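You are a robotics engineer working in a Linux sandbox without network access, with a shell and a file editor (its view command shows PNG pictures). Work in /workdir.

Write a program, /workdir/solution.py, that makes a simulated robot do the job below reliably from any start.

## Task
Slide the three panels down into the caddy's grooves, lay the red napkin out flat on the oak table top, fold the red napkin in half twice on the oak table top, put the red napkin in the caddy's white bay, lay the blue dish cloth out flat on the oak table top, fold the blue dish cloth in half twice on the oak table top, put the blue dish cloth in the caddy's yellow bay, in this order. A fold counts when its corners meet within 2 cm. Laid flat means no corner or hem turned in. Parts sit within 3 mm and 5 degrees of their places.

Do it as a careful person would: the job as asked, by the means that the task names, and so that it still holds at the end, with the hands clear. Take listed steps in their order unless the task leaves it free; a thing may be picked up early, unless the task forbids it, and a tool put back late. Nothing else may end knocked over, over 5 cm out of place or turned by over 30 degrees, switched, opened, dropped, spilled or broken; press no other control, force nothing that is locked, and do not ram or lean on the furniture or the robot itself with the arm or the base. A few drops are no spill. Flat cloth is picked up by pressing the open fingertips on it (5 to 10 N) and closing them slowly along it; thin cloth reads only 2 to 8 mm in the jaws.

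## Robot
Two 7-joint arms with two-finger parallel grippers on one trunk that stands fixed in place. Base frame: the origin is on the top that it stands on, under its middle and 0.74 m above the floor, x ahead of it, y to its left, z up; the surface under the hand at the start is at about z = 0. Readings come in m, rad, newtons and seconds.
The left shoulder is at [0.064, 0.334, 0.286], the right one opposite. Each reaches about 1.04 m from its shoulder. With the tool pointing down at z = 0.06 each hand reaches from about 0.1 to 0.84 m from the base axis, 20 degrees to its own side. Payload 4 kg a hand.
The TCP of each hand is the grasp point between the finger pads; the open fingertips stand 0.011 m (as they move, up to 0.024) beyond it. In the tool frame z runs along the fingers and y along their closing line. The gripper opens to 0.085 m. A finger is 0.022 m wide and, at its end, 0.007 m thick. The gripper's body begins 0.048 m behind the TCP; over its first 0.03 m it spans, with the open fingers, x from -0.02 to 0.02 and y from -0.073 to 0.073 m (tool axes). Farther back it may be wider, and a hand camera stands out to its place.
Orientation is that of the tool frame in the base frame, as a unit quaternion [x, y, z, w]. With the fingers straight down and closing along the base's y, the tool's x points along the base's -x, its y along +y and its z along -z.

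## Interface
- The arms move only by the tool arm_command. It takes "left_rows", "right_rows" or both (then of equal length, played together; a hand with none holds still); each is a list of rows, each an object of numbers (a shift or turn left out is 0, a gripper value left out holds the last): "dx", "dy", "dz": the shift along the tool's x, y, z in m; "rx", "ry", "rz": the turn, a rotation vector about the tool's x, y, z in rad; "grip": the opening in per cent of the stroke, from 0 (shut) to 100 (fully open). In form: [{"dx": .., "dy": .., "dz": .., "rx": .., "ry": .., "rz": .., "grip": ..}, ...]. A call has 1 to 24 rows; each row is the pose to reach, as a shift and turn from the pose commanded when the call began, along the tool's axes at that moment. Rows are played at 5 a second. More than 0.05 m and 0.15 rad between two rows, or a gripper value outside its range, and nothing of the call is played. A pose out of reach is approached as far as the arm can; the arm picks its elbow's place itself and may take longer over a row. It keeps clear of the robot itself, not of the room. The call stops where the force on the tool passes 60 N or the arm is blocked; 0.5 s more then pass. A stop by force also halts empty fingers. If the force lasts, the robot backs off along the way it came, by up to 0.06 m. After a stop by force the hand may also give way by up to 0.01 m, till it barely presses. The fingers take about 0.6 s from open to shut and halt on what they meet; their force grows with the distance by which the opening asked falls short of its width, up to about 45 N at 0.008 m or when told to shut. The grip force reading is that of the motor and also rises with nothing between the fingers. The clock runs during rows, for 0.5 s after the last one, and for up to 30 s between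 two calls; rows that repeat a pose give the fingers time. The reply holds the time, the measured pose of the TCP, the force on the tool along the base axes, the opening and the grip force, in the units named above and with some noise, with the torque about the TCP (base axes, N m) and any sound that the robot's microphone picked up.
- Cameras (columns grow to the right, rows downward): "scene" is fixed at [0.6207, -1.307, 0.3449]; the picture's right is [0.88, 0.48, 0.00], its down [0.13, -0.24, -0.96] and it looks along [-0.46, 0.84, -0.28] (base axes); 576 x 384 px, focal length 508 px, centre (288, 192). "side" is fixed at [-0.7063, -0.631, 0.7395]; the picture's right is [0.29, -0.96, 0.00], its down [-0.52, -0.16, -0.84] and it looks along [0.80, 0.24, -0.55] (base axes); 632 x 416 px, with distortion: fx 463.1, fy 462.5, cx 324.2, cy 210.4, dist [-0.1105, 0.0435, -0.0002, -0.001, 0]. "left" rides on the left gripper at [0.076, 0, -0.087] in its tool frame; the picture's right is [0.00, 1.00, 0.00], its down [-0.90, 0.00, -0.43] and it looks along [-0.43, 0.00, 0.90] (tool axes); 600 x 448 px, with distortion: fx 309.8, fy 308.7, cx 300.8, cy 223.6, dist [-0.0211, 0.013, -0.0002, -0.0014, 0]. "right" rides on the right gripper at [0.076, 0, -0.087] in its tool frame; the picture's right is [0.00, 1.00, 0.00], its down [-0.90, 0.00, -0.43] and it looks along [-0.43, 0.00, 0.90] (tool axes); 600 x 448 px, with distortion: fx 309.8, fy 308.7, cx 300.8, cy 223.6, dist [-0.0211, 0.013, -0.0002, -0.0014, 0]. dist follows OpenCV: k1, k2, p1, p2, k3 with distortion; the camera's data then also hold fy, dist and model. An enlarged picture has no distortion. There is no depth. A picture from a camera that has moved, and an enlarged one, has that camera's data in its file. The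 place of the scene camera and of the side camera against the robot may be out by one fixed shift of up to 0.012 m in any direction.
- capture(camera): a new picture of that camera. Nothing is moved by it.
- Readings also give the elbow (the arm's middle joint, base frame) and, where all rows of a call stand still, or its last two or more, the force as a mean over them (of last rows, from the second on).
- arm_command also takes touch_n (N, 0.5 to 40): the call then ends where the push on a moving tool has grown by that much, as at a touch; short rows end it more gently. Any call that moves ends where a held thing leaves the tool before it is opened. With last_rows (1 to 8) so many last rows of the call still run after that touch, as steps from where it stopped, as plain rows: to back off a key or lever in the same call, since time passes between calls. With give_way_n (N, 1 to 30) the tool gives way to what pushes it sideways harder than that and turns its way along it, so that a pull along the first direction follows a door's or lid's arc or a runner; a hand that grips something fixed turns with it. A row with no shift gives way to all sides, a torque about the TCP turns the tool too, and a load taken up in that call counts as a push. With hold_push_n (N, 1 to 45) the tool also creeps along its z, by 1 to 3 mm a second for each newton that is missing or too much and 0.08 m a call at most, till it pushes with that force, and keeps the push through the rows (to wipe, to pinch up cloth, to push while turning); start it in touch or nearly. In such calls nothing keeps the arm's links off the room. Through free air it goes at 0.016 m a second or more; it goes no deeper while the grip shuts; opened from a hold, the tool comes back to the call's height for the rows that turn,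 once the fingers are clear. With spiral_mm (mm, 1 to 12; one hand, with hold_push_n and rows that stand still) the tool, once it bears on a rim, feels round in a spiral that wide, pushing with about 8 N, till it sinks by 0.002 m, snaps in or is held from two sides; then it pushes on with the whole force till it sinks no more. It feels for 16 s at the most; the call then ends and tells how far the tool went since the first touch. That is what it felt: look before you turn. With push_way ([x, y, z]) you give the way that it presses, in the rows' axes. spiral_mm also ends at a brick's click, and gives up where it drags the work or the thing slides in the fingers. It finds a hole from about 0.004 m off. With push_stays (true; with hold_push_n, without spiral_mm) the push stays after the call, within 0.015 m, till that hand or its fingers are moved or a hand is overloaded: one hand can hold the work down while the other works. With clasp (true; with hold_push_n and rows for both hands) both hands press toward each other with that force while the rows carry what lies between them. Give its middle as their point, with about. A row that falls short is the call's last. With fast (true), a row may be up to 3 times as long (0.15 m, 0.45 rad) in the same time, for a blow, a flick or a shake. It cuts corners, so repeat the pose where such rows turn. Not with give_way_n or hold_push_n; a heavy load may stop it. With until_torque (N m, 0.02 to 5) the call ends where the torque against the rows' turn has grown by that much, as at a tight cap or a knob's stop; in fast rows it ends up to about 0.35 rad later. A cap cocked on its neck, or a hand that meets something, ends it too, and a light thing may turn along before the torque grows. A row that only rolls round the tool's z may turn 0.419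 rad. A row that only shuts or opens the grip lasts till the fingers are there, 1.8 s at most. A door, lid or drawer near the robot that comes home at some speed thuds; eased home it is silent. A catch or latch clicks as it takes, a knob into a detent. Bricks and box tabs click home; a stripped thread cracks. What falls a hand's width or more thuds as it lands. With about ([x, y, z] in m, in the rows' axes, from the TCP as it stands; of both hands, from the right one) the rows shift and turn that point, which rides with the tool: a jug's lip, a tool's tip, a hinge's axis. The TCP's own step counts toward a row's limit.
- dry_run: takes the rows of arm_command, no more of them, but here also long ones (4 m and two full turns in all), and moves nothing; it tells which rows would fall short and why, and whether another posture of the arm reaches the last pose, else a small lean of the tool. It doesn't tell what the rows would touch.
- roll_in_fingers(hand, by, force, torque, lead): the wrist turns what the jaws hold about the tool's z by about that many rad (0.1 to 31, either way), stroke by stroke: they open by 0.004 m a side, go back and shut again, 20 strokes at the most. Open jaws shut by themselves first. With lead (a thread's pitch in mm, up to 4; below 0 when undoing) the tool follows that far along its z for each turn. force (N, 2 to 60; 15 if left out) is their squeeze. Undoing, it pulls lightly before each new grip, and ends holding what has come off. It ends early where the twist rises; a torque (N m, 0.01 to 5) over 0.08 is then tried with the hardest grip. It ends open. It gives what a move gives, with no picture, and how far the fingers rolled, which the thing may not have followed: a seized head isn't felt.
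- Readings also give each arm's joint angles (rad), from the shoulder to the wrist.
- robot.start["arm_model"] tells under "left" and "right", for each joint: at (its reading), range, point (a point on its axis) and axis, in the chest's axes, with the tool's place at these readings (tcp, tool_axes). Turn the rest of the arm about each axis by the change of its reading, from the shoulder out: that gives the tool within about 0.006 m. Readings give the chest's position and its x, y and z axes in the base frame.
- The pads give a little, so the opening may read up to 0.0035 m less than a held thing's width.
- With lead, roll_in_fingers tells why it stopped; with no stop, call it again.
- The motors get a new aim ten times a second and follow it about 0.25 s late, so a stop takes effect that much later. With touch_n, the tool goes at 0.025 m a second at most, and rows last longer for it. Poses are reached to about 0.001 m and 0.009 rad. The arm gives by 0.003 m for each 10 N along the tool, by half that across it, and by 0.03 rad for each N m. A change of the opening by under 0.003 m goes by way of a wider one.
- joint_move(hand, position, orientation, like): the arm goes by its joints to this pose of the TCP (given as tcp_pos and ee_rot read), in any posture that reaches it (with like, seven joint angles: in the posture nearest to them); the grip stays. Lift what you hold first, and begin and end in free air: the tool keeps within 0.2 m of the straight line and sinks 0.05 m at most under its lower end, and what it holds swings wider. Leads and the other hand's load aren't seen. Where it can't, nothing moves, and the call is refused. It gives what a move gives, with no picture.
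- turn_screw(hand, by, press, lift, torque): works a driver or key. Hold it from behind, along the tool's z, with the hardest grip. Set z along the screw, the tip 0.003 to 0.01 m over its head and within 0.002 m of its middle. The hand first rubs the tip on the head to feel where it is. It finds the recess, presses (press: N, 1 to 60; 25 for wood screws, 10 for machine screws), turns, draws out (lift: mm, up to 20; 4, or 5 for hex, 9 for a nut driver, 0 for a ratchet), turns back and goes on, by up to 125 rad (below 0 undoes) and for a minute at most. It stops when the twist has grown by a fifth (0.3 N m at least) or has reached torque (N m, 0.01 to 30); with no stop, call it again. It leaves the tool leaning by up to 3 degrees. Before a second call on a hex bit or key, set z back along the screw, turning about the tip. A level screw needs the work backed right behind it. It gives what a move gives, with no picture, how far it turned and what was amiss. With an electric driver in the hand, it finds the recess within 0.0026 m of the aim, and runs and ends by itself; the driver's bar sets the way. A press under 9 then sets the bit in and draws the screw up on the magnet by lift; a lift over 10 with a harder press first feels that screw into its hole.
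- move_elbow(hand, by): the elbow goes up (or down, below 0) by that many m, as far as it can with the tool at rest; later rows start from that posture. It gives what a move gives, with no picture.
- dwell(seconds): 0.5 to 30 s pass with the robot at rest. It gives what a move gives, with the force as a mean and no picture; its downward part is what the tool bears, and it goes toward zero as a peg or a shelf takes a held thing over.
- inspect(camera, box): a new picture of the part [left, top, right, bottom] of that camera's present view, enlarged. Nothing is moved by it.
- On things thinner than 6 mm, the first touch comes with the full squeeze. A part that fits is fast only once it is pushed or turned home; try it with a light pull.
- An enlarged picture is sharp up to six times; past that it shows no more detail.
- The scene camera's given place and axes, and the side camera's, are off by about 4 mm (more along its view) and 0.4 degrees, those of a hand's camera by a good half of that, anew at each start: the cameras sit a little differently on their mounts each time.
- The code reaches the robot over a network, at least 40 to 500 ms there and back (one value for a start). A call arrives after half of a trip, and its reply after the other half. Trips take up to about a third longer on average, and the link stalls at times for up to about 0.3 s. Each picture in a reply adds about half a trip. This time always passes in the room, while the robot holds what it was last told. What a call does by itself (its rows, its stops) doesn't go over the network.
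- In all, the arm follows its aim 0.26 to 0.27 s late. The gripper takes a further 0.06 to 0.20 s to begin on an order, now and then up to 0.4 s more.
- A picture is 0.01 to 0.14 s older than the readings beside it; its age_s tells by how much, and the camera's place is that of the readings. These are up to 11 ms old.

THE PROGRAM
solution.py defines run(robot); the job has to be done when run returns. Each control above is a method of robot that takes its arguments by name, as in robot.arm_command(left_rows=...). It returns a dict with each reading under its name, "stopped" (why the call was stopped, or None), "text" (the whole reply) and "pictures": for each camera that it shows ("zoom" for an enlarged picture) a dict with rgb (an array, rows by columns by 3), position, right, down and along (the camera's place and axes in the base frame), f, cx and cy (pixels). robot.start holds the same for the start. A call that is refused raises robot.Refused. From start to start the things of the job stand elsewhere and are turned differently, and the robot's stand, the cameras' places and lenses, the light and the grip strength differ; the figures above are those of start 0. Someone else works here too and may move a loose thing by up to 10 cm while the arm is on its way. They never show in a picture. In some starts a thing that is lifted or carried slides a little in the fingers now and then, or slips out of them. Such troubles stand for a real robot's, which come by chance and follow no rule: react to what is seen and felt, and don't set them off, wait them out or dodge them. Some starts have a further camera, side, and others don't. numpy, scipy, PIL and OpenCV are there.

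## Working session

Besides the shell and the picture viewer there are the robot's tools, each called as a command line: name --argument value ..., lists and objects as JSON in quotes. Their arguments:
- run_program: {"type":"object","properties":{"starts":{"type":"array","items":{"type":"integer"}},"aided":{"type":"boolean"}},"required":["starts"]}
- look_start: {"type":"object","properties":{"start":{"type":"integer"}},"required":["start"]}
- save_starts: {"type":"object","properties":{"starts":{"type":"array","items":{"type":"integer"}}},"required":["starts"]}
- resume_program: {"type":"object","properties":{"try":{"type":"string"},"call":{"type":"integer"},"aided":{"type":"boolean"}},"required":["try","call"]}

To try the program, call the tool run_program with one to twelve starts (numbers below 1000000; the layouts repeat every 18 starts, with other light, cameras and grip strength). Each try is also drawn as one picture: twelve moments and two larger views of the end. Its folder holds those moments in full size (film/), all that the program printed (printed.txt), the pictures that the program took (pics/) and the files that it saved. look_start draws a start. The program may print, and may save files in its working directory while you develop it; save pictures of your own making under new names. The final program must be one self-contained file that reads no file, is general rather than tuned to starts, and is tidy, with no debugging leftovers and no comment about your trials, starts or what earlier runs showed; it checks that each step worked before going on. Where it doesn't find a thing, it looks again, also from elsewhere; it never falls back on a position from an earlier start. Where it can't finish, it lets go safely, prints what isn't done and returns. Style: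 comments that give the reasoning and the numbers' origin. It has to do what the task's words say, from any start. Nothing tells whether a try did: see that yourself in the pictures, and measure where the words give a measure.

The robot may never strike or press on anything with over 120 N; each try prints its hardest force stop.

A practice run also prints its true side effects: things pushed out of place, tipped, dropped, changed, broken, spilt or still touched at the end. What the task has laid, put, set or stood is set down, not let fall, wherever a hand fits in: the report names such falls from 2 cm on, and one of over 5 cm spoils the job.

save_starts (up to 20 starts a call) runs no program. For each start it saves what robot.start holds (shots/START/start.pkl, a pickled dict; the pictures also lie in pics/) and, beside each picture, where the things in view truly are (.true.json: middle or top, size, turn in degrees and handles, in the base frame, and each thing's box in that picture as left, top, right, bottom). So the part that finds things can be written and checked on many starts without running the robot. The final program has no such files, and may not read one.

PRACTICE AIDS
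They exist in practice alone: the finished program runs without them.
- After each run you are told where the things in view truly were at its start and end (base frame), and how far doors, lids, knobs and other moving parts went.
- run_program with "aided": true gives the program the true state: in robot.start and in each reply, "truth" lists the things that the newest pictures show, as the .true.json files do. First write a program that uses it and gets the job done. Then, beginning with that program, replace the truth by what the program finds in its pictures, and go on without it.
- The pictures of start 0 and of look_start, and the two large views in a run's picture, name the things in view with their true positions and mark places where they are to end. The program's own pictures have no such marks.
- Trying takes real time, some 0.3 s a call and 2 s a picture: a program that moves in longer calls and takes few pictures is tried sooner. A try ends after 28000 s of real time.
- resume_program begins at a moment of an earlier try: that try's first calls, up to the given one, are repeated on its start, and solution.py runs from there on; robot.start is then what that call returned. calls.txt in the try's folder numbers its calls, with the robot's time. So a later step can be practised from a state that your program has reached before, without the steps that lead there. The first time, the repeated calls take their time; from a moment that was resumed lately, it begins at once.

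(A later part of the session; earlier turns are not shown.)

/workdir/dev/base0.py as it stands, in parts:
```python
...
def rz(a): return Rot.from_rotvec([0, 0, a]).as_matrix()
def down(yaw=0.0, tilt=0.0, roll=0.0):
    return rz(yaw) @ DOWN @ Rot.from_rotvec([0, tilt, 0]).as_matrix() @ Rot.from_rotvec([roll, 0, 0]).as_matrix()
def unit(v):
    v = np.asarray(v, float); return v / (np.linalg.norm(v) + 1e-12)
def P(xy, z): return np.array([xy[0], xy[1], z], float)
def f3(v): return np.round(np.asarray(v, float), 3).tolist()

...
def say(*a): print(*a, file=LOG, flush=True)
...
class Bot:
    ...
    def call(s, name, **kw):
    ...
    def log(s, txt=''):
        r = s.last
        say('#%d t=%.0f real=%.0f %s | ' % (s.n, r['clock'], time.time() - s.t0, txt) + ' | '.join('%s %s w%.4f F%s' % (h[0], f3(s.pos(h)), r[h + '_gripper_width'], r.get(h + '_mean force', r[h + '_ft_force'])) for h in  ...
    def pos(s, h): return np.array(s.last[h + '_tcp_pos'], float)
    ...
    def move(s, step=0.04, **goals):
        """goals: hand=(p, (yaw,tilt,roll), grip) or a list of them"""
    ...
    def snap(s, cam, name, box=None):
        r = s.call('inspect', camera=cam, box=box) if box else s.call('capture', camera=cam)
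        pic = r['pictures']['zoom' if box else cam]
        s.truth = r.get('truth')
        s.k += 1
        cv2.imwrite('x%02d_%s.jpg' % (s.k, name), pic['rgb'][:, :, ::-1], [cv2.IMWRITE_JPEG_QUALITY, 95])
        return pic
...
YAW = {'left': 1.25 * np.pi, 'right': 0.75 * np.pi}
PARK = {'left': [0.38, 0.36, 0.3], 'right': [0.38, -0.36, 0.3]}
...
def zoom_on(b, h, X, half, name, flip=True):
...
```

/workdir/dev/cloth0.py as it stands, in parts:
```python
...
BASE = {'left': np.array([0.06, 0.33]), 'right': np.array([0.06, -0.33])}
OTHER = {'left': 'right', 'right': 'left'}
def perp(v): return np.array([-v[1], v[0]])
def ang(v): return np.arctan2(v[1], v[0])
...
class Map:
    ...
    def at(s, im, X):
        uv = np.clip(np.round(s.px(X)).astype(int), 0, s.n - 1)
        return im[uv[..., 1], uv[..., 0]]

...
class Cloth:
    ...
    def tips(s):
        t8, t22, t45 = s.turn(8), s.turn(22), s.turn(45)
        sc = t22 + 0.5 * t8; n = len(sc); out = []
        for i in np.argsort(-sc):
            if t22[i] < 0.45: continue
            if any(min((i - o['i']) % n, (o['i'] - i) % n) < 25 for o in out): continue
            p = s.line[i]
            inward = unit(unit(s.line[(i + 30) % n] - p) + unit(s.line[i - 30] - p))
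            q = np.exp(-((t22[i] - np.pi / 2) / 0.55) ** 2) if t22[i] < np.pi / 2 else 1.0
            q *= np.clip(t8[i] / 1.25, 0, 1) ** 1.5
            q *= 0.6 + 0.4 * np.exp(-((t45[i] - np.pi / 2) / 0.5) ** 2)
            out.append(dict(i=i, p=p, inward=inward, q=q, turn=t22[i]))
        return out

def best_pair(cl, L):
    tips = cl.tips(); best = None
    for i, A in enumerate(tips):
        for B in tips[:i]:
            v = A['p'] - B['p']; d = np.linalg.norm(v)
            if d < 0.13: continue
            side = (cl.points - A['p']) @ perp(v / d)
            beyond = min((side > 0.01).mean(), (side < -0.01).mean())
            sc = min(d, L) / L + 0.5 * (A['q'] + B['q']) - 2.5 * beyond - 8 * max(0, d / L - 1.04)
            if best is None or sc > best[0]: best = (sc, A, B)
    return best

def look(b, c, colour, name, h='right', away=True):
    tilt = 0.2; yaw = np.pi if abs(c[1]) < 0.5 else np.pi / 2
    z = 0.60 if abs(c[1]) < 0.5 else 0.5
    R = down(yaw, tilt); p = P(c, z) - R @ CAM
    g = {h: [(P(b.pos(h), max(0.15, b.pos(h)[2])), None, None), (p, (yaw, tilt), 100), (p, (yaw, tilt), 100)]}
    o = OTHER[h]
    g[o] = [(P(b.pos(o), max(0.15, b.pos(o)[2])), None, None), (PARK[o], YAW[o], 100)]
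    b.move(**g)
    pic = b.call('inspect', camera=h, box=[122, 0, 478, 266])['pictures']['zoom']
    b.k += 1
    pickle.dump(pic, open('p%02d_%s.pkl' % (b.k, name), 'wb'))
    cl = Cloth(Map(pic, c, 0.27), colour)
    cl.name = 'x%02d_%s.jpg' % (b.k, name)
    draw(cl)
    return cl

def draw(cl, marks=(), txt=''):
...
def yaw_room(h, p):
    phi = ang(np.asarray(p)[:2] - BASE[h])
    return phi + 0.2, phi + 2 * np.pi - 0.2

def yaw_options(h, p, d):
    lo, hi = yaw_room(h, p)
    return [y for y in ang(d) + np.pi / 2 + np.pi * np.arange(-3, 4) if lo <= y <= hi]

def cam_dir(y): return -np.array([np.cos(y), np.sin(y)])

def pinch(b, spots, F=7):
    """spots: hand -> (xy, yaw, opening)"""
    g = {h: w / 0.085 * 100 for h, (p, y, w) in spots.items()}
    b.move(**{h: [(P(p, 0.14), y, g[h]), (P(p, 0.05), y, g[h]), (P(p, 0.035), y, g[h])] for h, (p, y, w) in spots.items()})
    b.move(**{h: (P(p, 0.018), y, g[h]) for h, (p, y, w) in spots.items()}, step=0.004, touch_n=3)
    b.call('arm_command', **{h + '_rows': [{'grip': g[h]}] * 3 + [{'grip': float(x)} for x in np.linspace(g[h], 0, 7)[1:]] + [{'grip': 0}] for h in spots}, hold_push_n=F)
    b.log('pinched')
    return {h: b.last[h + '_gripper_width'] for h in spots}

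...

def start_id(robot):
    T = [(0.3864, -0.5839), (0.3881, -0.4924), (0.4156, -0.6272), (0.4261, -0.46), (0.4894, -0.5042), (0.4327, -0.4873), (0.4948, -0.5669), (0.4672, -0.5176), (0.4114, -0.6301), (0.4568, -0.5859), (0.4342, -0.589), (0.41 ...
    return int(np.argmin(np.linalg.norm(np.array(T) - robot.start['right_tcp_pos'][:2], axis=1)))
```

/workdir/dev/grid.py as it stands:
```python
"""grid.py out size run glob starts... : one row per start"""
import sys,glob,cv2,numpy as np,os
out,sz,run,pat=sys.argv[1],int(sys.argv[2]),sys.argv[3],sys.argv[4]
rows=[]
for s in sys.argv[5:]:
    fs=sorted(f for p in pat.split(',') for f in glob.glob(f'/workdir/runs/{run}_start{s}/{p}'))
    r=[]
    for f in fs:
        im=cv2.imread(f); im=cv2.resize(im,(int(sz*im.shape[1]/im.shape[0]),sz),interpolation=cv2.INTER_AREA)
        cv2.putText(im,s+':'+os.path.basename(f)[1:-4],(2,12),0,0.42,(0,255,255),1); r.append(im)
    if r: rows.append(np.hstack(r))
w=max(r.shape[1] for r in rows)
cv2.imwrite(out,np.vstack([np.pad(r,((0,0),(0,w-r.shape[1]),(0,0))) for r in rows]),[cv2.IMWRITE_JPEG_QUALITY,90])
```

```bash
cd /workdir
python3 - <<'EOF'
s=open('dev/cloth0.py').read()
s=s.replace('''def cam_dir(y):''','''BALLS = np.array([[0, 0.03, -0.005, 0.02], [0, -0.03, -0.005, 0.02], [0, 0.047, -0.06, 0.027], [0, -0.047, -0.06, 0.027], [0, 0, -0.1, 0.045],
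                  [0, 0, -0.15, 0.047], [0, 0, -0.2, 0.047], [0, 0, -0.25, 0.047], [0, 0, -0.31, 0.06], [0.078, 0, -0.095, 0.04], [0.055, 0.028, -0.165, 0.027], [0.055, -0.028, -0.165, 0.027]])
def balls(h, p, R):
    S = P(BASE[h], 0.286); w = p - 0.31 * R[:, 2]; d = np.linalg.norm(w - S); u = (w - S) / d
    a = np.clip((0.42 ** 2 - 0.314 ** 2 + d * d) / (2 * d), -0.42, 0.42); up = unit(np.array([0, 0, 1.0]) - u[2] * u)
    e = S + a * u + np.sqrt(0.42 ** 2 - a * a) * up
    t = np.linspace(0, 1, 7)[1:, None]
    return np.vstack([p + BALLS[:, :3] @ R.T, w + (e - w) * t, e + (S - e) * t]), np.r_[BALLS[:, 3], [0.048] * 12]
def gap(pl, Rl, pr, Rr):
    (A, ra), (B, rb) = balls('left', np.asarray(pl), Rl), balls('right', np.asarray(pr), Rr)
    return (np.linalg.norm(A[:, None] - B[None], axis=2) - ra[:, None] - rb[None]).min()

def cam_dir(y):''')
s=s.replace("q *= 0.6 + 0.4 * np.exp(-((t45[i] - np.pi / 2) / 0.5) ** 2)","q *= 0.5 + 0.5 * np.exp(-((t45[i] - np.pi / 2) / 0.4) ** 2)")
a=s.index('def best_pair'); e=s.index('def look')
s=s[:a]+'''def best_pairs(cl, L):
    tips = cl.tips(); out = []
    for i, A in enumerate(tips):
        for B in tips[:i]:
            v = A['p'] - B['p']; d = np.linalg.norm(v)
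            if d < 0.15: continue
            side = (cl.points - A['p']) @ perp(v / d)
            beyond = min((side > 0.01).mean(), (side < -0.01).mean())
            out.append((min(d, L) / L + 0.5 * (A['q'] + B['q']) - 2.5 * beyond - 8 * max(0, d / L - 1.04), A, B))
    return sorted(out, key=lambda o: -o[0])

'''+s[e:]
a=s.index('def pinch'); e=s.index('def start_id')
s=s[:a]+'''def pinch(b, spots, F=7, hover=0.14):
    """spots: hand -> (xy, yaw, opening)"""
    g = {h: w / 0.085 * 100 for h, (p, y, w) in spots.items()}
    b.move(**{h: [(P(p, hover), y, g[h]), (P(p, 0.05), y, g[h]), (P(p, 0.035), y, g[h])] for h, (p, y, w) in spots.items()})
    b.move(**{h: (P(p, 0.012), y, g[h]) for h, (p, y, w) in spots.items()}, step=0.004, touch_n=3)
    b.call('arm_command', **{h + '_rows': [{'grip': g[h]}] * 2 + [{'grip': float(x)} for x in np.linspace(g[h], 0, 6)[1:]] for h in spots}, hold_push_n=F)
    b.log('pinched')
    return {h: b.last[h + '_gripper_width'] for h in spots}

def pinch_sure(b, S, Y):
    wd = pinch(b, {h: (S[h][0], Y[h], S[h][2]) for h in S})
    for h in S:
        if wd[h] < 0.0005:
            p, d, w = S[h]
            b.move(**{h: [(P(p, 0.055), None, 0), (None, None, 70)]})
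            wd.update(pinch(b, {h: (p + 0.012 * d, Y[h], 0.06)}, 9, 0.055))
    return wd

def grip_spot(cl, tip, inner=0.046, w=0.05):
    d = tip['inward']
    return tip['p'] + (inner - w / 2) * d, d, w

def let_go(b, hands):
    b.move(**{h: [(None, None, x) for x in (20, 40, 60)] + [(P(b.pos(h), 0.15), None, 60)] for h in hands})

def lift_one(b, cl, target):
    h = 'left' if cl.centre[1] > target[1] else 'right'
    tips = [t for t in cl.tips() if 0.25 < np.linalg.norm(t['p'] + 0.02 * t['inward'] - BASE[h]) < 0.68]
    t = max(tips, key=lambda t: t['q'] + 8 * cl.map.at(cl.depth, t['p'] + 0.06 * t['inward']))
    p, d, w = grip_spot(cl, t); draw(cl, [(p, d, w)])
    y = min(yaw_options(h, p, d), key=lambda y: abs(y - np.pi))
    s = 1 if h == 'left' else -1
    b.move(**{OTHER[h]: ([0.36, -s * 0.5, 0.3], YAW[OTHER[h]], 100)})
    if pinch_sure(b, {h: (p, d, w)}, {h: y})[h] < 0.0005:
        b.move(**{h: [(P(p, 0.035), y, 50), (None, None, 50), (P(p, 0.15), y, 50)]}); return False
    if cl.centre[1] < -0.5:
        way = [(P(p, 0.1), y, 0), ([0.36, -0.72, 0.33], y, 0), ([0.33, -0.64, 0.5], y, 0), ([0.36, target[1] - 0.22, 0.5], y, 0)]
    else:
        way = [(P(p, 0.1), y, 0), ([target[0], target[1] + s * 0.22, 0.45], y, 0)]
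    b.move(**{h: way})
    b.move(**{h: [([target[0], target[1] + s * 0.2, 0.40], y, 0), ([target[0], target[1] - s * 0.18, 0.032], y, 0)]}, step=0.035)
    let_go(b, [h])
    return True

SIDES = (('left', 1), ('right', -1))
def plan_two(SA, SB, target):
    best = None
    for sl, sr in ((SA, SB), (SB, SA)):
        S = {'left': sl, 'right': sr}
        line = sl[0] - sr[0]; th = (ang(line) - np.pi / 2 + np.pi) % (2 * np.pi) - np.pi; e = np.linalg.norm(line) / 2
        if abs(th) > 2.0 or not all(0.25 < np.linalg.norm(S[h][0] - BASE[h]) < 0.7 for h in S): continue
        opts = {}
        for h, s in SIDES:
            p, d, w = S[h]; opts[h] = []
            lo = yaw_room(h, [0.26, s * 0.12 + target[1]]); hi = yaw_room(h, [0.57, s * 0.12 + target[1]])
            for y in yaw_options(h, p, d):
                y1 = np.clip(y - th, max(lo[0], hi[0]), min(lo[1], hi[1]))
                if p[0] + 0.12 * cam_dir(y)[0] < 0.7: opts[h].append((y, y1, abs(y1 - y + th)))
        for ol in opts['left']:
            for orr in opts['right']:
                g = min(gap(P(sl[0], 0.03), down(ol[0]), P(sr[0], 0.03), down(orr[0])), gap([0.4, 0.96 * e, 0.3], down(ol[1]), [0.4, -0.96 * e, 0.3], down(orr[1])))
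                cost = 0.5 * abs(th) + 2 * (ol[2] + orr[2]) + 20 * max(0, 0.05 - g)
                if g > 0.012 and (best is None or cost < best[0]): best = (cost, S, {'left': ol[:2], 'right': orr[:2]}, th)
    return best

def come_in(b, S, Y, z=0.25):
    mid = (S['left'][0] + S['right'][0]) / 2
    u = unit(unit(S['left'][0] - S['right'][0]) + [0, 0.7])
    pre = {h: S[h][0] + s * 0.08 * u for h, s in SIDES}
    pre = {h: np.array([np.clip(p[0], 0.22, 0.56), p[1]]) for h, p in pre.items()}
    b.move(right=(P(pre['right'], z), Y['right'], 50), left=(P(b.pos('left'), z), Y['left'], 50))
    b.move(left=(P(pre['left'], z), Y['left'], 50))

def carry_two(b, Y, th, c1, z):
    mid = (b.pos('left') + b.pos('right'))[:2] / 2; half = (b.pos('left') - b.pos('right'))[:2] / 2 * 0.96
    path = {h: [] for h in Y}
    N = int(max(9, abs(th) / 0.1 + 4))
    for i in range(1, N + 1):
        f = i / N; fr = np.clip((i - 3) / (N - 3), 0, 1)
        for h, s in SIDES:
            c = mid + (np.array(c1) - mid) * f
            path[h].append((P(c + s * rz(-th * fr)[:2, :2] @ half, 0.025 + (z - 0.025) * min(1, i / 8)), Y[h][0] + (Y[h][1] - Y[h][0]) * fr, 0))
    return b.move(**path, step=0.048)

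def lift_two(b, cl, target, L):
    for sc, A, B in best_pairs(cl, L):
        plan = plan_two(grip_spot(cl, A), grip_spot(cl, B), target)
        if plan: break
    else: return False
    v = unit(A['p'] - B['p']); n = perp(v) * np.sign((cl.centre - A['p']) @ perp(v))
    cost, S, Y, th = plan
    draw(cl, list(S.values()))
    say('plan', round(sc, 2), round(cost, 2), 'th', round(th, 2), {h: f3(Y[h]) for h in Y})
    come_in(b, S, {h: Y[h][0] for h in Y})
    wd = pinch_sure(b, S, {h: Y[h][0] for h in Y})
    if min(wd.values()) < 0.0005:
        b.move(**{h: [(P(b.pos(h), 0.032), None, 50), (None, None, 50), (P(b.pos(h), 0.15), None, 50)] for h in S}); return False
    way = 1 if (rz(-th)[:2, :2] @ n)[0] < 0 else -1          # lay down toward the held edge's outward side
    x0, x1 = target[0] - way * 0.18, target[0] + way * 0.13
    carry_two(b, Y, th, [x0, target[1]], 0.345)
    b.move(**{h: ([x0, target[1] + s * 0.19, 0.345], None, 0) for h, s in SIDES}, step=0.004, touch_n=2)
    b.log('taut')
    e = (b.pos('left')[1] - b.pos('right')[1]) / 2 - 0.003
    b.move(**{h: [([x0, target[1] + s * e, 0.31], None, 0), ([x1 - way * 0.02, target[1] + s * e, 0.035], None, 0), ([x1, target[1] + s * e, 0.03], None, 0)] for h, s in SIDES}, step=0.03)
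    let_go(b, S)
    b.way = way
    return True

def rect(cl):
    (cx, cy), (w, h), a = cv2.minAreaRect((cl.line * 1000).astype(np.float32))
    u = np.array([np.cos(np.radians(a)), np.sin(np.radians(a))])
    if abs(u[0]) < abs(u[1]): u, w, h = perp(u), h, w
    u = u * np.sign(u[0])
    return np.array([cx, cy]) / 1000, u, w / 1000, h / 1000

'''+s[e:]
s=s.replace("""    g[o] = [(P(b.pos(o), max(0.15, b.pos(o)[2])), None, None), (PARK[o], YAW[o], 100)]
    b.move(**g)""","""    if np.linalg.norm(b.pos(o)[:2] - b.pos(h)[:2]) < 0.4: b.move(**{o: (PARK[o], None, None)})
    g[o] = [(P(b.pos(o), max(0.15, b.pos(o)[2])), None, None), (PARK[o], YAW[o], 100)]
    b.move(**g)""")
open('dev/cloth0.py','w').write(s)
EOF
cat > dev/exp5.py <<'EOF'
def press_drag(b, cl, way, dist=0.08):
    c, u, lx, ly = rect(cl); v = perp(u)
    pts = {h: c + way * u * (lx / 2 - 0.035) + s * v * (ly / 2 - 0.035) for h, s in SIDES}
    Y = {'left': 1.5 * np.pi, 'right': 0.5 * np.pi}
    come_in(b, {h: (pts[h],) for h in pts}, Y)
    b.move(**{h: [(P(pts[h], 0.1), Y[h], 10), (P(pts[h], 0.035), Y[h], 10)] for h in pts})
    b.move(**{h: (P(pts[h], 0.015), Y[h], 10) for h in pts}, step=0.004, touch_n=2)
    b.move(**{h: (P(pts[h] + way * u * dist, b.pos(h)[2]), Y[h], None) for h in pts}, step=0.01, hold_push_n=4)
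    b.log('dragged')
    b.move(**{h: (P(b.pos(h), 0.15), None, None) for h in pts})

def corner_trials(b, target, colour, k):
    V = [(0.046, 0.05, 'plain'), (0.058, 0.045, 'press'), (0.075, 0.045, 'sweep'), (0.046, 0.05, 'high'), (0.046, 0.05, 'lean'), (0.046, 0.05, 'back')]
    for j in range(4):
        inner, w, how = V[(k + j * 5) % 6] if j < 3 else V[(k + 3) % 6]
        cl = look(b, target, colour, 'c%d' % j)
        tips = [t for t in cl.tips() if t['q'] > 0.55 and t['turn'] < 1.9]
        if not tips: return
        t = max(tips, key=lambda t: t['q']); h = 'left' if t['p'][1] > target[1] else 'right'; o = OTHER[h]; s = 1 if h == 'left' else -1
        p, d, w = grip_spot(cl, t, inner, w); draw(cl, [(p, d, w)], how)
        y = min(yaw_options(h, p, d), key=lambda y: abs(y - (1.5 * np.pi if h == 'left' else 0.5 * np.pi)))
        view = unit([0.5 * np.sign(0.4 - p[0]), -s]); eye = p + 0.3 * view
        oy = ang(-view) % (2 * np.pi)
        b.move(right=([0.4, -0.3, 0.3], YAW['right'], 100))
        b.move(**{o: [(P(eye, 0.25), (oy, -0.8), 100), (P(eye, 0.13), (oy, -0.8), 100)], h: (P(p, 0.25), y, 60)})
        pinch(b, {h: (p, y, w)}); nm = 'z%d%s' % (j, how)
        b.move(**{h: (P(p + 0.06 * d, 0.13), y, 0)})
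        zoom_on(b, o, P(p + 0.06 * d, 0.105), 0.06, nm + '_up')
        sg = np.sign(down(y)[:2, 1] @ d)
        if how == 'plain': b.move(**{h: [(P(p + 0.02 * d, 0.035), y, 0), (P(p, 0.03), y, 0)]}, step=0.02)
        if how == 'high': b.move(**{h: [(P(p + 0.01 * d, 0.05), y, 0)]}, step=0.02)
        if how == 'lean': b.move(**{h: [(P(p + 0.005 * d, 0.04), (y, 0, sg * 0.55), 0)]}, step=0.02)
        if how in ('press', 'sweep', 'back'):
            f = 0.03 if how == 'sweep' else 0.015
            b.move(**{h: [(P(p - 0.003 * d, 0.03 + f), y, 0), (P(p + f * d, 0.028), y, 0)]}, step=0.01)
        zoom_on(b, o, P(p, 0.02), 0.06, nm + '_down')
        if how in ('press', 'sweep'):
            q = b.pos(h)
            b.move(**{h: [(P(q[:2] - 0.03 * d * i / 6, q[2] - 0.003), y, 10 * i) for i in range(0, 7)]}, hold_push_n=4)
        elif how == 'back':
            b.move(**{h: [(P(b.pos(h)[:2] - 0.004 * i * d, 0.028), y, 10 * i) for i in range(1, 7)]})
        elif how == 'lean':
            q = b.pos(h); b.move(**{h: [(q + [0, 0, 0.002 * i], None, 10 * i) for i in range(1, 7)]})
        else:
            b.move(**{h: [(None, None, x) for x in (20, 40, 60)]})
        b.move(**{h: (P(b.pos(h), 0.15), y, None)})
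        zoom_on(b, o, P(p, 0.02), 0.06, nm + '_after')
        b.move(**{o: (PARK[o], YAW[o], 100)})

def fold_mid(b, cl, target, way, tilt):
    c, u, lx, ly = rect(cl); v = perp(u)
    S = {h: (c + s * v * (ly / 2 - 0.025), u, 0.05) for h, s in SIDES}
    draw(cl, list(S.values()), 'fold1')
    th = ang(u); Y = {'left': (1.5 * np.pi + th, 1.5 * np.pi), 'right': (0.5 * np.pi + th, 0.5 * np.pi)}
    come_in(b, S, {h: Y[h][0] for h in Y})
    if min(pinch(b, {h: (S[h][0], Y[h][0], 0.05) for h in S}).values()) < 0.0005: say('MISS')
    e = np.linalg.norm(S['left'][0] - S['right'][0]) / 2
    b.move(**{h: (P(b.pos(h), 0.19), None, 0) for h in S}, step=0.03)
    x0, x1 = target[0] - way * 0.12, target[0] + way * 0.06
    b.move(**{h: ([x0, target[1] + s * e, 0.19], Y[h][1], 0) for h, s in SIDES}, step=0.03)
    b.snap('scene', 'zhang')
    A = {h: (Y[h][1], 0, s * way * tilt) for h, s in SIDES}
    for h in A:
        if down(*A[h])[0, 2] * way > 0: A[h] = (A[h][0], 0, -A[h][2])
    b.move(**{h: [([x0 + way * 0.01, target[1] + s * e, 0.16], None, 0), ([x1 - way * 0.03, target[1] + s * e, 0.04], A[h], 0), ([x1, target[1] + s * e, 0.034], A[h], 0)] for h, s in SIDES}, step=0.02)
    b.move(**{h: [(None, None, 15), (None, None, 25), (b.pos(h) + [way * 0.035, 0, 0.03], None, 25), (b.pos(h) + [way * 0.035, 0, 0.12], Y[h][1], 25)] for h in S}, step=0.02)

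def fold_one(b, cl, target, w, F, tilt):
    c, u, lx, ly = rect(cl); v = perp(u)
    if lx > ly: u, v = v, u
    v = v * np.sign(v[1])
    draw(cl, [(c, v, w)], 'fold2 %.3f %.3f' % (lx, ly))
    y = min(yaw_options('right', c, v), key=lambda y: abs(y - np.pi))
    pinch(b, {'right': (c, y, w)}, F)
    b.move(right=(P(c, 0.19), y, 0), step=0.03)
    b.snap('scene', 'zhang')
    A = (y, 0, tilt)
    if down(*A)[:2, 2] @ v < 0: A = (y, 0, -tilt)
    b.move(right=[(P(c + 0.1 * v, 0.19), y, 0), (P(c + 0.09 * v, 0.16), y, 0), (P(c - 0.05 * v, 0.04), A, 0), (P(c - 0.08 * v, 0.036), A, 0)], step=0.02)
    q = b.pos('right')
    b.move(right=[(None, None, 20), (None, None, 30), (q + P(-0.04 * v, 0.03), None, 30), (q + P(-0.04 * v, 0.12), y, 30)], step=0.02)

def main(robot):
    b = Bot(robot); k = start_id(robot); b.way = 1
    colour = 'red' if k % 2 == 0 else 'blue'
    target = W + ([0, -0.07] if colour == 'blue' else 0); L = 0.277
    say(k, colour)
    for i in range(3):
        cl = look(b, [0.37, 0.25], colour, 'first', 'left') if colour == 'red' else look(b, [0.35, -0.8], colour, 'first')
        if lift_one(b, cl, target): break
    for i in range(6):
        cl = look(b, target, colour, 'it%d' % i)
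        if cl.area > 0.071 or i == 5: break
        if not lift_two(b, cl, target, L): lift_one(b, look(b, target, colour, 'again'), target)
    if cl.area < 0.06: return
    if k % 4 < 2 and k < 10:
        corner_trials(b, target, colour, k)
    else:
        press_drag(b, cl, -b.way, 0.06)
        cl = look(b, target, colour, 'fdrag')
        fold_mid(b, cl, target, -1, 0.5)
        cl = look(b, target, colour, 'fold1')
        fold_one(b, cl, target, 0.06 if k % 3 else 0.08, 9, 0.5)
    cl = look(b, target, colour, 'fend'); b.log('end')
EOF
cat dev/base0.py dev/cloth0.py dev/exp5.py > solution.py; python3 -c "
import os; os.chdir('/tmp')
import sys; sys.path.insert(0,'/workdir')
from solution import *
for e in (0.05,0.065,0.08,0.1,0.12):
  print(e,[round(gap([0.4,e,0.03],down(a),[0.4,-e,0.03],down(b_)),3) for a,b_ in ((1.5*np.pi,.5*np.pi),(np.pi,np.pi),(.5*np.pi,.5*np.pi),(.5*np.pi,1.5*np.pi),(1.25*np.pi,.75*np.pi))], round(gap([0.4+e,0,0.03],down(np.pi),[0.4-e,0,0.03],down(0)),3))
"
```

```text
0.05 [np.float64(-0.02), np.float64(-0.048), np.float64(-0.062), np.float64(-0.062), np.float64(-0.02)] -0.022
0.065 [np.float64(0.01), np.float64(-0.018), np.float64(-0.033), np.float64(-0.054), np.float64(0.01)] 0.004
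0.08 [np.float64(0.04), np.float64(0.012), np.float64(-0.003), np.float64(-0.076), np.float64(0.04)] 0.027
0.1 [np.float64(0.08), np.float64(0.052), np.float64(0.037), np.float64(-0.036), np.float64(0.08)] 0.055
0.12 [np.float64(0.12), np.float64(0.092), np.float64(0.077), np.float64(0.004), np.float64(0.12)] 0.082
```

run_program --starts '[0,1,2,3,4,5,6,7,8,9,10,15]'

```text
start 0: the program ran to its end; ended at 211 s after 69 calls; force stops 0; side effects: none; picture: runs/007_start0/film.png
truly, at the start (base frame, m): linen caddy middle [0.188, -0.547, 0.02], turned -83.0 degrees; caddy panel middle [0.091, -0.759, 0.043], turned -19.0 degrees; caddy panel middle [0.076, -0.802, 0.043], turned -19.0 degrees; caddy panel middle [0.061, -0.846, 0.043], turned -19.0 degrees; red napkin middle [0.369, 0.272, 0.014]; oak table top top [0.33, -0.28, 0.0], turned 90.0 degrees; caddy's white bay top [0.091, -0.56, 0.008], turned -83.0 degrees; blue dish cloth middle [0.403, -0.829, 0.019]; caddy's yellow bay top [0.285, -0.535, 0.008], turned -83.0 degrees
truly, at the end (base frame, m): linen caddy middle [0.188, -0.547, 0.02], turned -83.0 degrees; caddy panel middle [0.091, -0.759, 0.043], turned -19.0 degrees; caddy panel middle [0.076, -0.802, 0.043], turned -19.0 degrees; caddy panel middle [0.061, -0.846, 0.043], turned -19.0 degrees; red napkin middle [0.351, 0.019, 0.002]; oak table top top [0.33, -0.28, 0.0], turned 90.0 degrees; caddy's white bay top [0.091, -0.56, 0.008], turned -83.0 degrees; blue dish cloth middle [0.403, -0.829, 0.019]; caddy's yellow bay top [0.285, -0.535, 0.008], turned -83.0 degrees
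truly, parts that move: white praline box right front ear turns from 90 (shut) to 0 (open) degrees: -0 at the start, -0 to -0 on the way, -0 at the end; white praline box right side turns from 90 (shut) to 0 (open) degrees: 0 at the start, 0 to 0 on the way, 0 at the end

start 1: the program ran to its end; ended at 271 s after 102 calls; force stops 0; side effects: none; picture: runs/007_start1/film.png
truly, at the start (base frame, m): linen caddy middle [0.19, -0.547, 0.02], turned -84.0 degrees; caddy panel middle [0.091, -0.776, 0.043], turned 9.0 degrees; caddy panel middle [0.098, -0.821, 0.043], turned 9.0 degrees; caddy panel middle [0.105, -0.867, 0.043], turned 9.0 degrees; red napkin middle [0.362, 0.302, 0.015]; oak table top top [0.33, -0.28, 0.0], turned 90.0 degrees; caddy's white bay top [0.093, -0.557, 0.008], turned -84.0 degrees; blue dish cloth middle [0.375, -0.843, 0.019]; caddy's yellow bay top [0.287, -0.537, 0.008], turned -84.0 degrees
truly, at the end (base frame, m): linen caddy middle [0.19, -0.547, 0.02], turned -84.0 degrees; caddy panel middle [0.091, -0.776, 0.043], turned 9.0 degrees; caddy panel middle [0.098, -0.821, 0.043], turned 9.0 degrees; caddy panel middle [0.105, -0.867, 0.043], turned 9.0 degrees; red napkin middle [0.362, 0.302, 0.015]; oak table top top [0.33, -0.28, 0.0], turned 90.0 degrees; caddy's white bay top [0.093, -0.557, 0.008], turned -84.0 degrees; blue dish cloth middle [0.401, -0.081, 0.002]; caddy's yellow bay top [0.287, -0.537, 0.008], turned -84.0 degrees
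truly, parts that move: door lever turns from 0 (shut) to 40 (open) degrees: -0 at the start, -0 to -0 on the way, -0 at the end

start 2: the program ran to its end; ended at 202 s after 68 calls; force stops 0; side effects: none; picture: runs/007_start2/film.png
truly, at the start (base frame, m): linen caddy middle [0.203, -0.557, 0.02], turned -81.0 degrees; caddy panel middle [0.105, -0.768, 0.043], turned -2.0 degrees; caddy panel middle [0.104, -0.814, 0.043], turned -2.0 degrees; caddy panel middle [0.102, -0.86, 0.043], turned -2.0 degrees; red napkin middle [0.389, 0.311, 0.014]; oak table top top [0.33, -0.28, 0.0], turned 90.0 degrees; caddy's white bay top [0.106, -0.572, 0.008], turned -81.0 degrees; blue dish cloth middle [0.337, -0.821, 0.017]; caddy's yellow bay top [0.299, -0.543, 0.008], turned -81.0 degrees; slotted stand middle [0.104, -0.814, 0.012], turned -92.0 degrees
truly, at the end (base frame, m): linen caddy middle [0.203, -0.557, 0.02], turned -81.0 degrees; caddy panel middle [0.105, -0.768, 0.043], turned -2.0 degrees; caddy panel middle [0.104, -0.814, 0.043], turned -2.0 degrees; caddy panel middle [0.102, -0.86, 0.043], turned -2.0 degrees; red napkin middle [0.399, -0.017, 0.004]; oak table top top [0.33, -0.28, 0.0], turned 90.0 degrees; caddy's white bay top [0.106, -0.572, 0.008], turned -81.0 degrees; blue dish cloth middle [0.337, -0.821, 0.017]; caddy's yellow bay top [0.299, -0.543, 0.008], turned -81.0 degrees
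truly, parts that move: white praline box front wall turns from 90 (shut) to 0 (open) degrees: -0 at the start, -0 to -0 on the way, -0 at the end; white praline box inner wall turns from 90 (shut) to 0 (open) degrees: 0 at the start, 0 to 0 on the way, 0 at the end; white praline box wall top turns from 90 (shut) to 0 (open) degrees: -0 at the start, -0 to -0 on the way, -0 at the end; white praline box right front ear turns from 90 (shut) to 0 (open) degrees: -0 at the start, -0 to -0 on the way, -0 at the end; white praline box right side turns from 90 (shut) to 0 (open) degrees: 0 at the start, 0 to 0 on the way, 0 at the end

start 3: the program ran to its end; ended at 157 s after 56 calls; force stops 0; side effects: none; picture: runs/007_start3/film.png
truly, at the start (base frame, m): linen caddy middle [0.165, -0.546, 0.02], turned -90.0 degrees; caddy panel middle [0.071, -0.73, 0.043], turned 18.0 degrees; caddy panel middle [0.085, -0.774, 0.043], turned 18.0 degrees; caddy panel middle [0.099, -0.818, 0.043], turned 18.0 degrees; red napkin middle [0.329, 0.259, 0.014]; oak table top top [0.33, -0.23, 0.0], turned 90.0 degrees; caddy's white bay top [0.068, -0.547, 0.008], turned -90.0 degrees; blue dish cloth middle [0.364, -0.823, 0.017]; caddy's yellow bay top [0.263, -0.546, 0.008], turned -90.0 degrees
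truly, at the end (base frame, m): linen caddy middle [0.165, -0.546, 0.02], turned -90.0 degrees; caddy panel middle [0.071, -0.73, 0.043], turned 18.0 degrees; caddy panel middle [0.085, -0.774, 0.043], turned 18.0 degrees; caddy panel middle [0.099, -0.818, 0.043], turned 18.0 degrees; red napkin middle [0.329, 0.259, 0.014]; oak table top top [0.33, -0.23, 0.0], turned 90.0 degrees; caddy's white bay top [0.068, -0.547, 0.008], turned -90.0 degrees; blue dish cloth middle [0.43, -0.096, 0.008]; caddy's yellow bay top [0.263, -0.546, 0.008], turned -90.0 degrees
truly, parts that move: door lever turns from 0 (shut) to 40 (open) degrees: -0 at the start, -0 to -0 on the way, -0 at the end; white praline box right back ear turns from 90 (shut) to 0 (open) degrees: 0 at the start, 0 to 0 on the way, 0 at the end; white praline box right side turns from 90 (shut) to 0 (open) degrees: 0 at the start, 0 to 0 on the way, 0 at the end; white praline box right front ear turns from 90 (shut) to 0 (open) degrees: -0 at the start, -0 to -0 on the way, -0 at the end

start 4: the program ran to its end; ended at 282 s after 96 calls; force stops 0; side effects: none; picture: runs/007_start4/film.png
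truly, at the start (base frame, m): linen caddy middle [0.175, -0.536, 0.02], turned -83.0 degrees; caddy panel middle [0.088, -0.745, 0.043], turned -21.0 degrees; caddy panel middle [0.071, -0.788, 0.043], turned -21.0 degrees; caddy panel middle [0.054, -0.831, 0.043], turned -21.0 degrees; red napkin middle [0.37, 0.282, 0.018]; oak table top top [0.33, -0.28, 0.0], turned 90.0 degrees; caddy's white bay top [0.078, -0.548, 0.008], turned -83.0 degrees; blue dish cloth middle [0.343, -0.813, 0.019]; caddy's yellow bay top [0.272, -0.523, 0.008], turned -83.0 degrees
truly, at the end (base frame, m): linen caddy middle [0.175, -0.536, 0.02], turned -83.0 degrees; caddy panel middle [0.088, -0.745, 0.043], turned -21.0 degrees; caddy panel middle [0.071, -0.788, 0.043], turned -21.0 degrees; caddy panel middle [0.054, -0.831, 0.043], turned -21.0 degrees; red napkin middle [0.379, 0.024, 0.002]; oak table top top [0.33, -0.28, 0.0], turned 90.0 degrees; caddy's white bay top [0.078, -0.548, 0.008], turned -83.0 degrees; blue dish cloth middle [0.343, -0.813, 0.019]; caddy's yellow bay top [0.272, -0.523, 0.008], turned -83.0 degrees
truly, parts that move: white praline box front wall turns from 90 (shut) to 0 (open) degrees: -0 at the start, -0 to -0 on the way, -0 at the end; white praline box back wall turns from 90 (shut) to 0 (open) degrees: -0 at the start, -0 to -0 on the way, -0 at the end; white praline box inner wall turns from 90 (shut) to 0 (open) degrees: 0 at the start, 0 to 0 on the way, 0 at the end; white praline box wall top turns from 90 (shut) to 0 (open) degrees: -0 at the start, -0 to -0 on the way, -0 at the end; white praline box right front ear turns from 90 (shut) to 0 (open) degrees: -0 at the start, -0 to -0 on the way, -0 at the end; white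 praline box right side turns from 90 (shut) to 0 (open) degrees: 0 at the start, 0 to 0 on the way, 0 at the end

start 5: the program ran to its end; ended at 246 s after 103 calls; force stops 0; side effects: none; picture: runs/007_start5/film.png
truly, at the start (base frame, m): linen caddy middle [0.187, -0.562, 0.02], turned -96.0 degrees; caddy panel middle [0.079, -0.748, 0.043], turned 7.0 degrees; caddy panel middle [0.084, -0.794, 0.043], turned 7.0 degrees; caddy panel middle [0.089, -0.84, 0.043], turned 7.0 degrees; red napkin middle [0.417, 0.29, 0.013]; oak table top top [0.33, -0.28, 0.0], turned 90.0 degrees; caddy's white bay top [0.09, -0.551, 0.008], turned -96.0 degrees; blue dish cloth middle [0.31, -0.805, 0.022]; caddy's yellow bay top [0.284, -0.573, 0.008], turned -96.0 degrees
truly, at the end (base frame, m): linen caddy middle [0.187, -0.562, 0.02], turned -96.0 degrees; caddy panel middle [0.079, -0.748, 0.043], turned 7.0 degrees; caddy panel middle [0.084, -0.794, 0.043], turned 7.0 degrees; caddy panel middle [0.089, -0.84, 0.043], turned 7.0 degrees; red napkin middle [0.417, 0.29, 0.013]; oak table top top [0.33, -0.28, 0.0], turned 90.0 degrees; caddy's white bay top [0.09, -0.551, 0.008], turned -96.0 degrees; blue dish cloth middle [0.37, -0.062, 0.003]; caddy's yellow bay top [0.284, -0.573, 0.008], turned -96.0 degrees
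truly, parts that move: door lever turns from 0 (shut) to 40 (open) degrees: -0 at the start, -0 to -0 on the way, -0 at the end

start 6: the program ran to its end; ended at 345 s after 108 calls; force stops 0; side effects: none; picture: runs/007_start6/film.png
truly, at the start (base frame, m): linen caddy middle [0.198, -0.524, 0.02], turned -83.0 degrees; caddy panel middle [0.097, -0.75, 0.043], turned -6.0 degrees; caddy panel middle [0.092, -0.795, 0.043], turned -6.0 degrees; caddy panel middle [0.087, -0.841, 0.043], turned -6.0 degrees; red napkin middle [0.336, 0.238, 0.016]; oak table top top [0.33, -0.28, 0.0], turned 90.0 degrees; caddy's white bay top [0.102, -0.536, 0.008], turned -83.0 degrees; blue dish cloth middle [0.331, -0.828, 0.02]; caddy's yellow bay top [0.295, -0.512, 0.008], turned -83.0 degrees
truly, at the end (base frame, m): linen caddy middle [0.198, -0.524, 0.02], turned -83.0 degrees; caddy panel middle [0.097, -0.75, 0.043], turned -6.0 degrees; caddy panel middle [0.092, -0.795, 0.043], turned -6.0 degrees; caddy panel middle [0.087, -0.841, 0.043], turned -6.0 degrees; red napkin middle [0.391, -0.03, 0.005]; oak table top top [0.33, -0.28, 0.0], turned 90.0 degrees; caddy's white bay top [0.102, -0.536, 0.008], turned -83.0 degrees; blue dish cloth middle [0.331, -0.828, 0.02]; caddy's yellow bay top [0.295, -0.512, 0.008], turned -83.0 degrees
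truly, parts that move: white praline box front wall turns from 90 (shut) to 0 (open) degrees: -0 at the start, -0 to -0 on the way, -0 at the end; white praline box wall top turns from 90 (shut) to 0 (open) degrees: -0 at the start, -0 to -0 on the way, -0 at the end; white praline box inner wall turns from 90 (shut) to 0 (open) degrees: 0 at the start, 0 to 0 on the way, 0 at the end; white praline box right front ear turns from 90 (shut) to 0 (open) degrees: -0 at the start, -0 to -0 on the way, -0 at the end; white praline box back wall turns from 90 (shut) to 0 (open) degrees: -0 at the start, -0 to -0 on the way, -0 at the end; white praline box right side turns from 90 (shut) to 0 (open) degrees: 0 at the start, 0 to 0 on the way, 0 at the end

start 7: the program ran to its end; ended at 191 s after 68 calls; force stops 0; side effects: none; picture: runs/007_start7/film.png
truly, at the start (base frame, m): linen caddy middle [0.2, -0.545, 0.02], turned -90.0 degrees; caddy panel middle [0.069, -0.743, 0.043], turned 7.0 degrees; caddy panel middle [0.075, -0.789, 0.043], turned 7.0 degrees; caddy panel middle [0.081, -0.834, 0.043], turned 7.0 degrees; red napkin middle [0.372, 0.271, 0.013]; oak table top top [0.33, -0.28, 0.0], turned 90.0 degrees; caddy's white bay top [0.103, -0.544, 0.008], turned -90.0 degrees; blue dish cloth middle [0.347, -0.847, 0.022]; caddy's yellow bay top [0.298, -0.545, 0.008], turned -90.0 degrees
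truly, at the end (base frame, m): linen caddy middle [0.2, -0.545, 0.02], turned -90.0 degrees; caddy panel middle [0.069, -0.743, 0.043], turned 7.0 degrees; caddy panel middle [0.075, -0.789, 0.043], turned 7.0 degrees; caddy panel middle [0.081, -0.834, 0.043], turned 7.0 degrees; red napkin middle [0.372, 0.271, 0.013]; oak table top top [0.33, -0.28, 0.0], turned 90.0 degrees; caddy's white bay top [0.103, -0.544, 0.008], turned -90.0 degrees; blue dish cloth middle [0.422, -0.1, 0.009]; caddy's yellow bay top [0.298, -0.545, 0.008], turned -90.0 degrees
truly, parts that move: door lever turns from 0 (shut) to 40 (open) degrees: -0 at the start, -0 to -0 on the way, -0 at the end

start 8: the program ran to its end; ended at 233 s after 76 calls; force stops 0; side effects: none; picture: runs/007_start8/film.png
truly, at the start (base frame, m): linen caddy middle [0.185, -0.554, 0.02], turned -88.0 degrees; caddy panel middle [0.076, -0.759, 0.043], turned 9.0 degrees; caddy panel middle [0.083, -0.804, 0.043], turned 9.0 degrees; caddy panel middle [0.091, -0.85, 0.043], turned 9.0 degrees; red napkin middle [0.335, 0.287, 0.014]; oak table top top [0.33, -0.28, 0.0], turned 90.0 degrees; caddy's white bay top [0.088, -0.558, 0.008], turned -88.0 degrees; blue dish cloth middle [0.362, -0.831, 0.015]; caddy's yellow bay top [0.283, -0.55, 0.008], turned -88.0 degrees
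truly, at the end (base frame, m): linen caddy middle [0.185, -0.554, 0.02], turned -88.0 degrees; caddy panel middle [0.076, -0.759, 0.043], turned 9.0 degrees; caddy panel middle [0.083, -0.804, 0.043], turned 9.0 degrees; caddy panel middle [0.091, -0.85, 0.043], turned 9.0 degrees; red napkin middle [0.314, -0.014, 0.003]; oak table top top [0.33, -0.28, 0.0], turned 90.0 degrees; caddy's white bay top [0.088, -0.558, 0.008], turned -88.0 degrees; blue dish cloth middle [0.362, -0.831, 0.015]; caddy's yellow bay top [0.283, -0.55, 0.008], turned -88.0 degrees
truly, parts that move: white praline box front wall turns from 90 (shut) to 0 (open) degrees: -0 at the start, -0 to -0 on the way, -0 at the end; white praline box inner wall turns from 90 (shut) to 0 (open) degrees: 0 at the start, 0 to 0 on the way, 0 at the end; white praline box back wall turns from 90 (shut) to 0 (open) degrees: -0 at the start, -0 to -0 on the way, -0 at the end; white praline box wall top turns from 90 (shut) to 0 (open) degrees: -0 at the start, -0 to -0 on the way, -0 at the end; white praline box right side turns from 90 (shut) to 0 (open) degrees: 0 at the start, 0 to 0 on the way, 0 at the end; white praline box right front ear turns from 90 (shut) to 0 (open) degrees: -0 at the start, -0 to -0 on the way, -0 at the end

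start 9: the program ran to its end; ended at 193 s after 71 calls; force stops 0; side effects: none; picture: runs/007_start9/film.png
truly, at the start (base frame, m): linen caddy middle [0.173, -0.564, 0.02], turned -86.0 degrees; caddy panel middle [0.054, -0.779, 0.043], turned 1.0 degrees; caddy panel middle [0.055, -0.825, 0.043], turned 1.0 degrees; caddy panel middle [0.056, -0.871, 0.043], turned 1.0 degrees; red napkin middle [0.415, 0.24, 0.015]; oak table top top [0.33, -0.28, 0.0], turned 90.0 degrees; caddy's white bay top [0.076, -0.571, 0.008], turned -86.0 degrees; blue dish cloth middle [0.315, -0.845, 0.018]; caddy's yellow bay top [0.271, -0.558, 0.008], turned -86.0 degrees
truly, at the end (base frame, m): linen caddy middle [0.173, -0.564, 0.02], turned -86.0 degrees; caddy panel middle [0.054, -0.779, 0.043], turned 1.0 degrees; caddy panel middle [0.055, -0.825, 0.043], turned 1.0 degrees; caddy panel middle [0.056, -0.871, 0.043], turned 1.0 degrees; red napkin middle [0.415, 0.24, 0.015]; oak table top top [0.33, -0.28, 0.0], turned 90.0 degrees; caddy's white bay top [0.076, -0.571, 0.008], turned -86.0 degrees; blue dish cloth middle [0.386, -0.061, 0.001]; caddy's yellow bay top [0.271, -0.558, 0.008], turned -86.0 degrees
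truly, parts that move: door lever turns from 0 (shut) to 40 (open) degrees: -0 at the start, -0 to -0 on the way, -0 at the end

start 10: the program ran to its end; ended at 198 s after 70 calls; force stops 0; side effects: none; picture: runs/007_start10/film.png
truly, at the start (base frame, m): linen caddy middle [0.192, -0.543, 0.02], turned -89.0 degrees; caddy panel middle [0.09, -0.777, 0.043], turned -13.0 degrees; caddy panel middle [0.08, -0.822, 0.043], turned -13.0 degrees; caddy panel middle [0.069, -0.867, 0.043], turned -13.0 degrees; red napkin middle [0.359, 0.245, 0.013]; oak table top top [0.33, -0.28, 0.0], turned 90.0 degrees; caddy's white bay top [0.095, -0.545, 0.008], turned -89.0 degrees; blue dish cloth middle [0.346, -0.815, 0.021]; caddy's yellow bay top [0.29, -0.542, 0.008], turned -89.0 degrees
truly, at the end (base frame, m): linen caddy middle [0.192, -0.543, 0.02], turned -89.0 degrees; caddy panel middle [0.09, -0.777, 0.043], turned -13.0 degrees; caddy panel middle [0.08, -0.822, 0.043], turned -13.0 degrees; caddy panel middle [0.069, -0.867, 0.043], turned -13.0 degrees; red napkin middle [0.397, -0.019, 0.004]; oak table top top [0.33, -0.28, 0.0], turned 90.0 degrees; caddy's white bay top [0.095, -0.545, 0.008], turned -89.0 degrees; blue dish cloth middle [0.346, -0.815, 0.021]; caddy's yellow bay top [0.29, -0.542, 0.008], turned -89.0 degrees
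truly, parts that move: white praline box front wall turns from 90 (shut) to 0 (open) degrees: -0 at the start, -0 to -0 on the way, -0 at the end; white praline box back wall turns from 90 (shut) to 0 (open) degrees: -0 at the start, -0 to -0 on the way, -0 at the end; white praline box right front ear turns from 90 (shut) to 0 (open) degrees: -0 at the start, -0 to -0 on the way, -0 at the end; white praline box inner wall turns from 90 (shut) to 0 (open) degrees: 0 at the start, 0 to 0 on the way, 0 at the end; white praline box wall top turns from 90 (shut) to 0 (open) degrees: -0 at the start, -0 to -0 on the way, -0 at the end; white praline box right side turns from 90 (shut) to 0 (open) degrees: 0 at the start, 0 to 0 on the way, 0 at the end

start 15: the program ran to its end; ended at 199 s after 68 calls; force stops 0; side effects: none; picture: runs/007_start15/film.png
truly, at the start (base frame, m): linen caddy middle [0.165, -0.578, 0.02], turned -84.0 degrees; caddy panel middle [0.089, -0.768, 0.043], turned -14.0 degrees; caddy panel middle [0.078, -0.813, 0.043], turned -14.0 degrees; caddy panel middle [0.067, -0.858, 0.043], turned -14.0 degrees; red napkin middle [0.377, 0.233, 0.015]; oak table top top [0.33, -0.28, 0.0], turned 90.0 degrees; caddy's white bay top [0.068, -0.587, 0.008], turned -84.0 degrees; blue dish cloth middle [0.369, -0.843, 0.024]; caddy's yellow bay top [0.262, -0.568, 0.008], turned -84.0 degrees
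truly, at the end (base frame, m): linen caddy middle [0.165, -0.578, 0.02], turned -84.0 degrees; caddy panel middle [0.089, -0.768, 0.043], turned -14.0 degrees; caddy panel middle [0.078, -0.813, 0.043], turned -14.0 degrees; caddy panel middle [0.067, -0.858, 0.043], turned -14.0 degrees; red napkin middle [0.377, 0.233, 0.015]; oak table top top [0.33, -0.28, 0.0], turned 90.0 degrees; caddy's white bay top [0.068, -0.587, 0.008], turned -84.0 degrees; blue dish cloth middle [0.431, -0.102, 0.012]; caddy's yellow bay top [0.262, -0.568, 0.008], turned -84.0 degrees
truly, parts that move: door lever turns from 0 (shut) to 40 (open) degrees: -0 at the start, -0 to -0 on the way, -0 at the end
```

```bash
cd /workdir; for d in $(ls -d runs/007* | sort -t t -k3 -n); do echo $(head -1 $d/log.txt) $(grep -E "pinched" $d/log.txt | grep -oE "w0\.0[0-1][0-9]+" | sed 's/w0.0//' | tr '\n' ' ') $(tail -1 $d/log.txt | cut -c1-22); grep -E "Error|\['" $d/log.txt | cut -c1-160 | head -3; done;  python3 dev/grid.py dev/v/a.jpg 200 007 'x*first.jpg,x*_it*,x*again*,x*_f[dole]*' 0 2 4 6 8 10 1 3 5 7 9 15
```

```text
0 red 024 024 112 023 026 020 026 029 026 #69 t=210 real=358 end
1 blue 077 028 027 025 023 022 023 020 025 #102 t=271 real=420 en
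#43 ['left hand out of reach, approached as far as the arm can: row 14 (row 14: joint 4 at its end (1 is at the shoulder); short by 0.029 m and 0.0 rad)']
2 red 021 027 028 020 021 020 018 039 #68 t=202 real=385 end
#55 ['the right forearm leant on something, up to 5 N']
3 blue 021 027 020 025 026 030 #56 t=157 real=269 end
#43 ['right hand out of reach, approached as far as the arm can: row 11 (row 11: joint 4 at its end (1 is at the shoulder); short by 0.008 m and 0.017 rad)']
#44 ['right hand out of reach, approached as far as the arm can: row 5 (row 5: joint 4 at its end (1 is at the shoulder); short by 0.008 m and 0.0 rad)']
4 red 027 023 036 021 040 125 026 027 033 025 078 018 #96 t=282 real=557 end
#80 ['right hand out of reach, approached as far as the arm can: row 14 (row 14: joint 4 at its end (1 is at the shoulder); short by 0.032 m and 0.0 rad)']
5 blue 016 028 025 020 029 026 020 018 019 #103 t=246 real=386 en
#74 ['left hand out of reach, approached as far as the arm can: row 15 (row 15: joint 4 at its end (1 is at the shoulder); short by 0.04 m and 0.0 rad)']
6 red 038 034 031 079 028 017 024 031 031 029 026 026 022 028 #108 t=344 real=833 en
7 blue 025 026 029 027 024 025 022 110 #68 t=190 real=360 end
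#55 ['right hand out of reach, approached as far as the arm can: row 11 (row 11: joint 4 at its end (1 is at the shoulder); short by 0.009 m and 0.017 rad)']
#56 ['right hand out of reach, approached as far as the arm can: row 5 (row 5: joint 4 at its end (1 is at the shoulder); short by 0.008 m and 0.0 rad)']
8 red 025 060 032 020 027 027 029 020 028 116 033 #70 t=218 real=420 tau
9 blue 012 024 023 034 028 033 030 025 #71 t=193 real=330 end
#56 ['left hand out of reach, approached as far as the arm can: row 14 (row 14: joint 4 at its end (1 is at the shoulder); short by 0.041 m and 0.0 rad)']
10 red 028 023 022 031 118 024 028 043 #70 t=198 real=356 end
15 blue 024 030 089 028 024 026 029 072 #68 t=199 real=354 end
#55 ['right hand out of reach, approached as far as the arm can: row 11 (row 11: joint 4 at its end (1 is at the shoulder); short by 0.008 m and 0.017 rad)']
```

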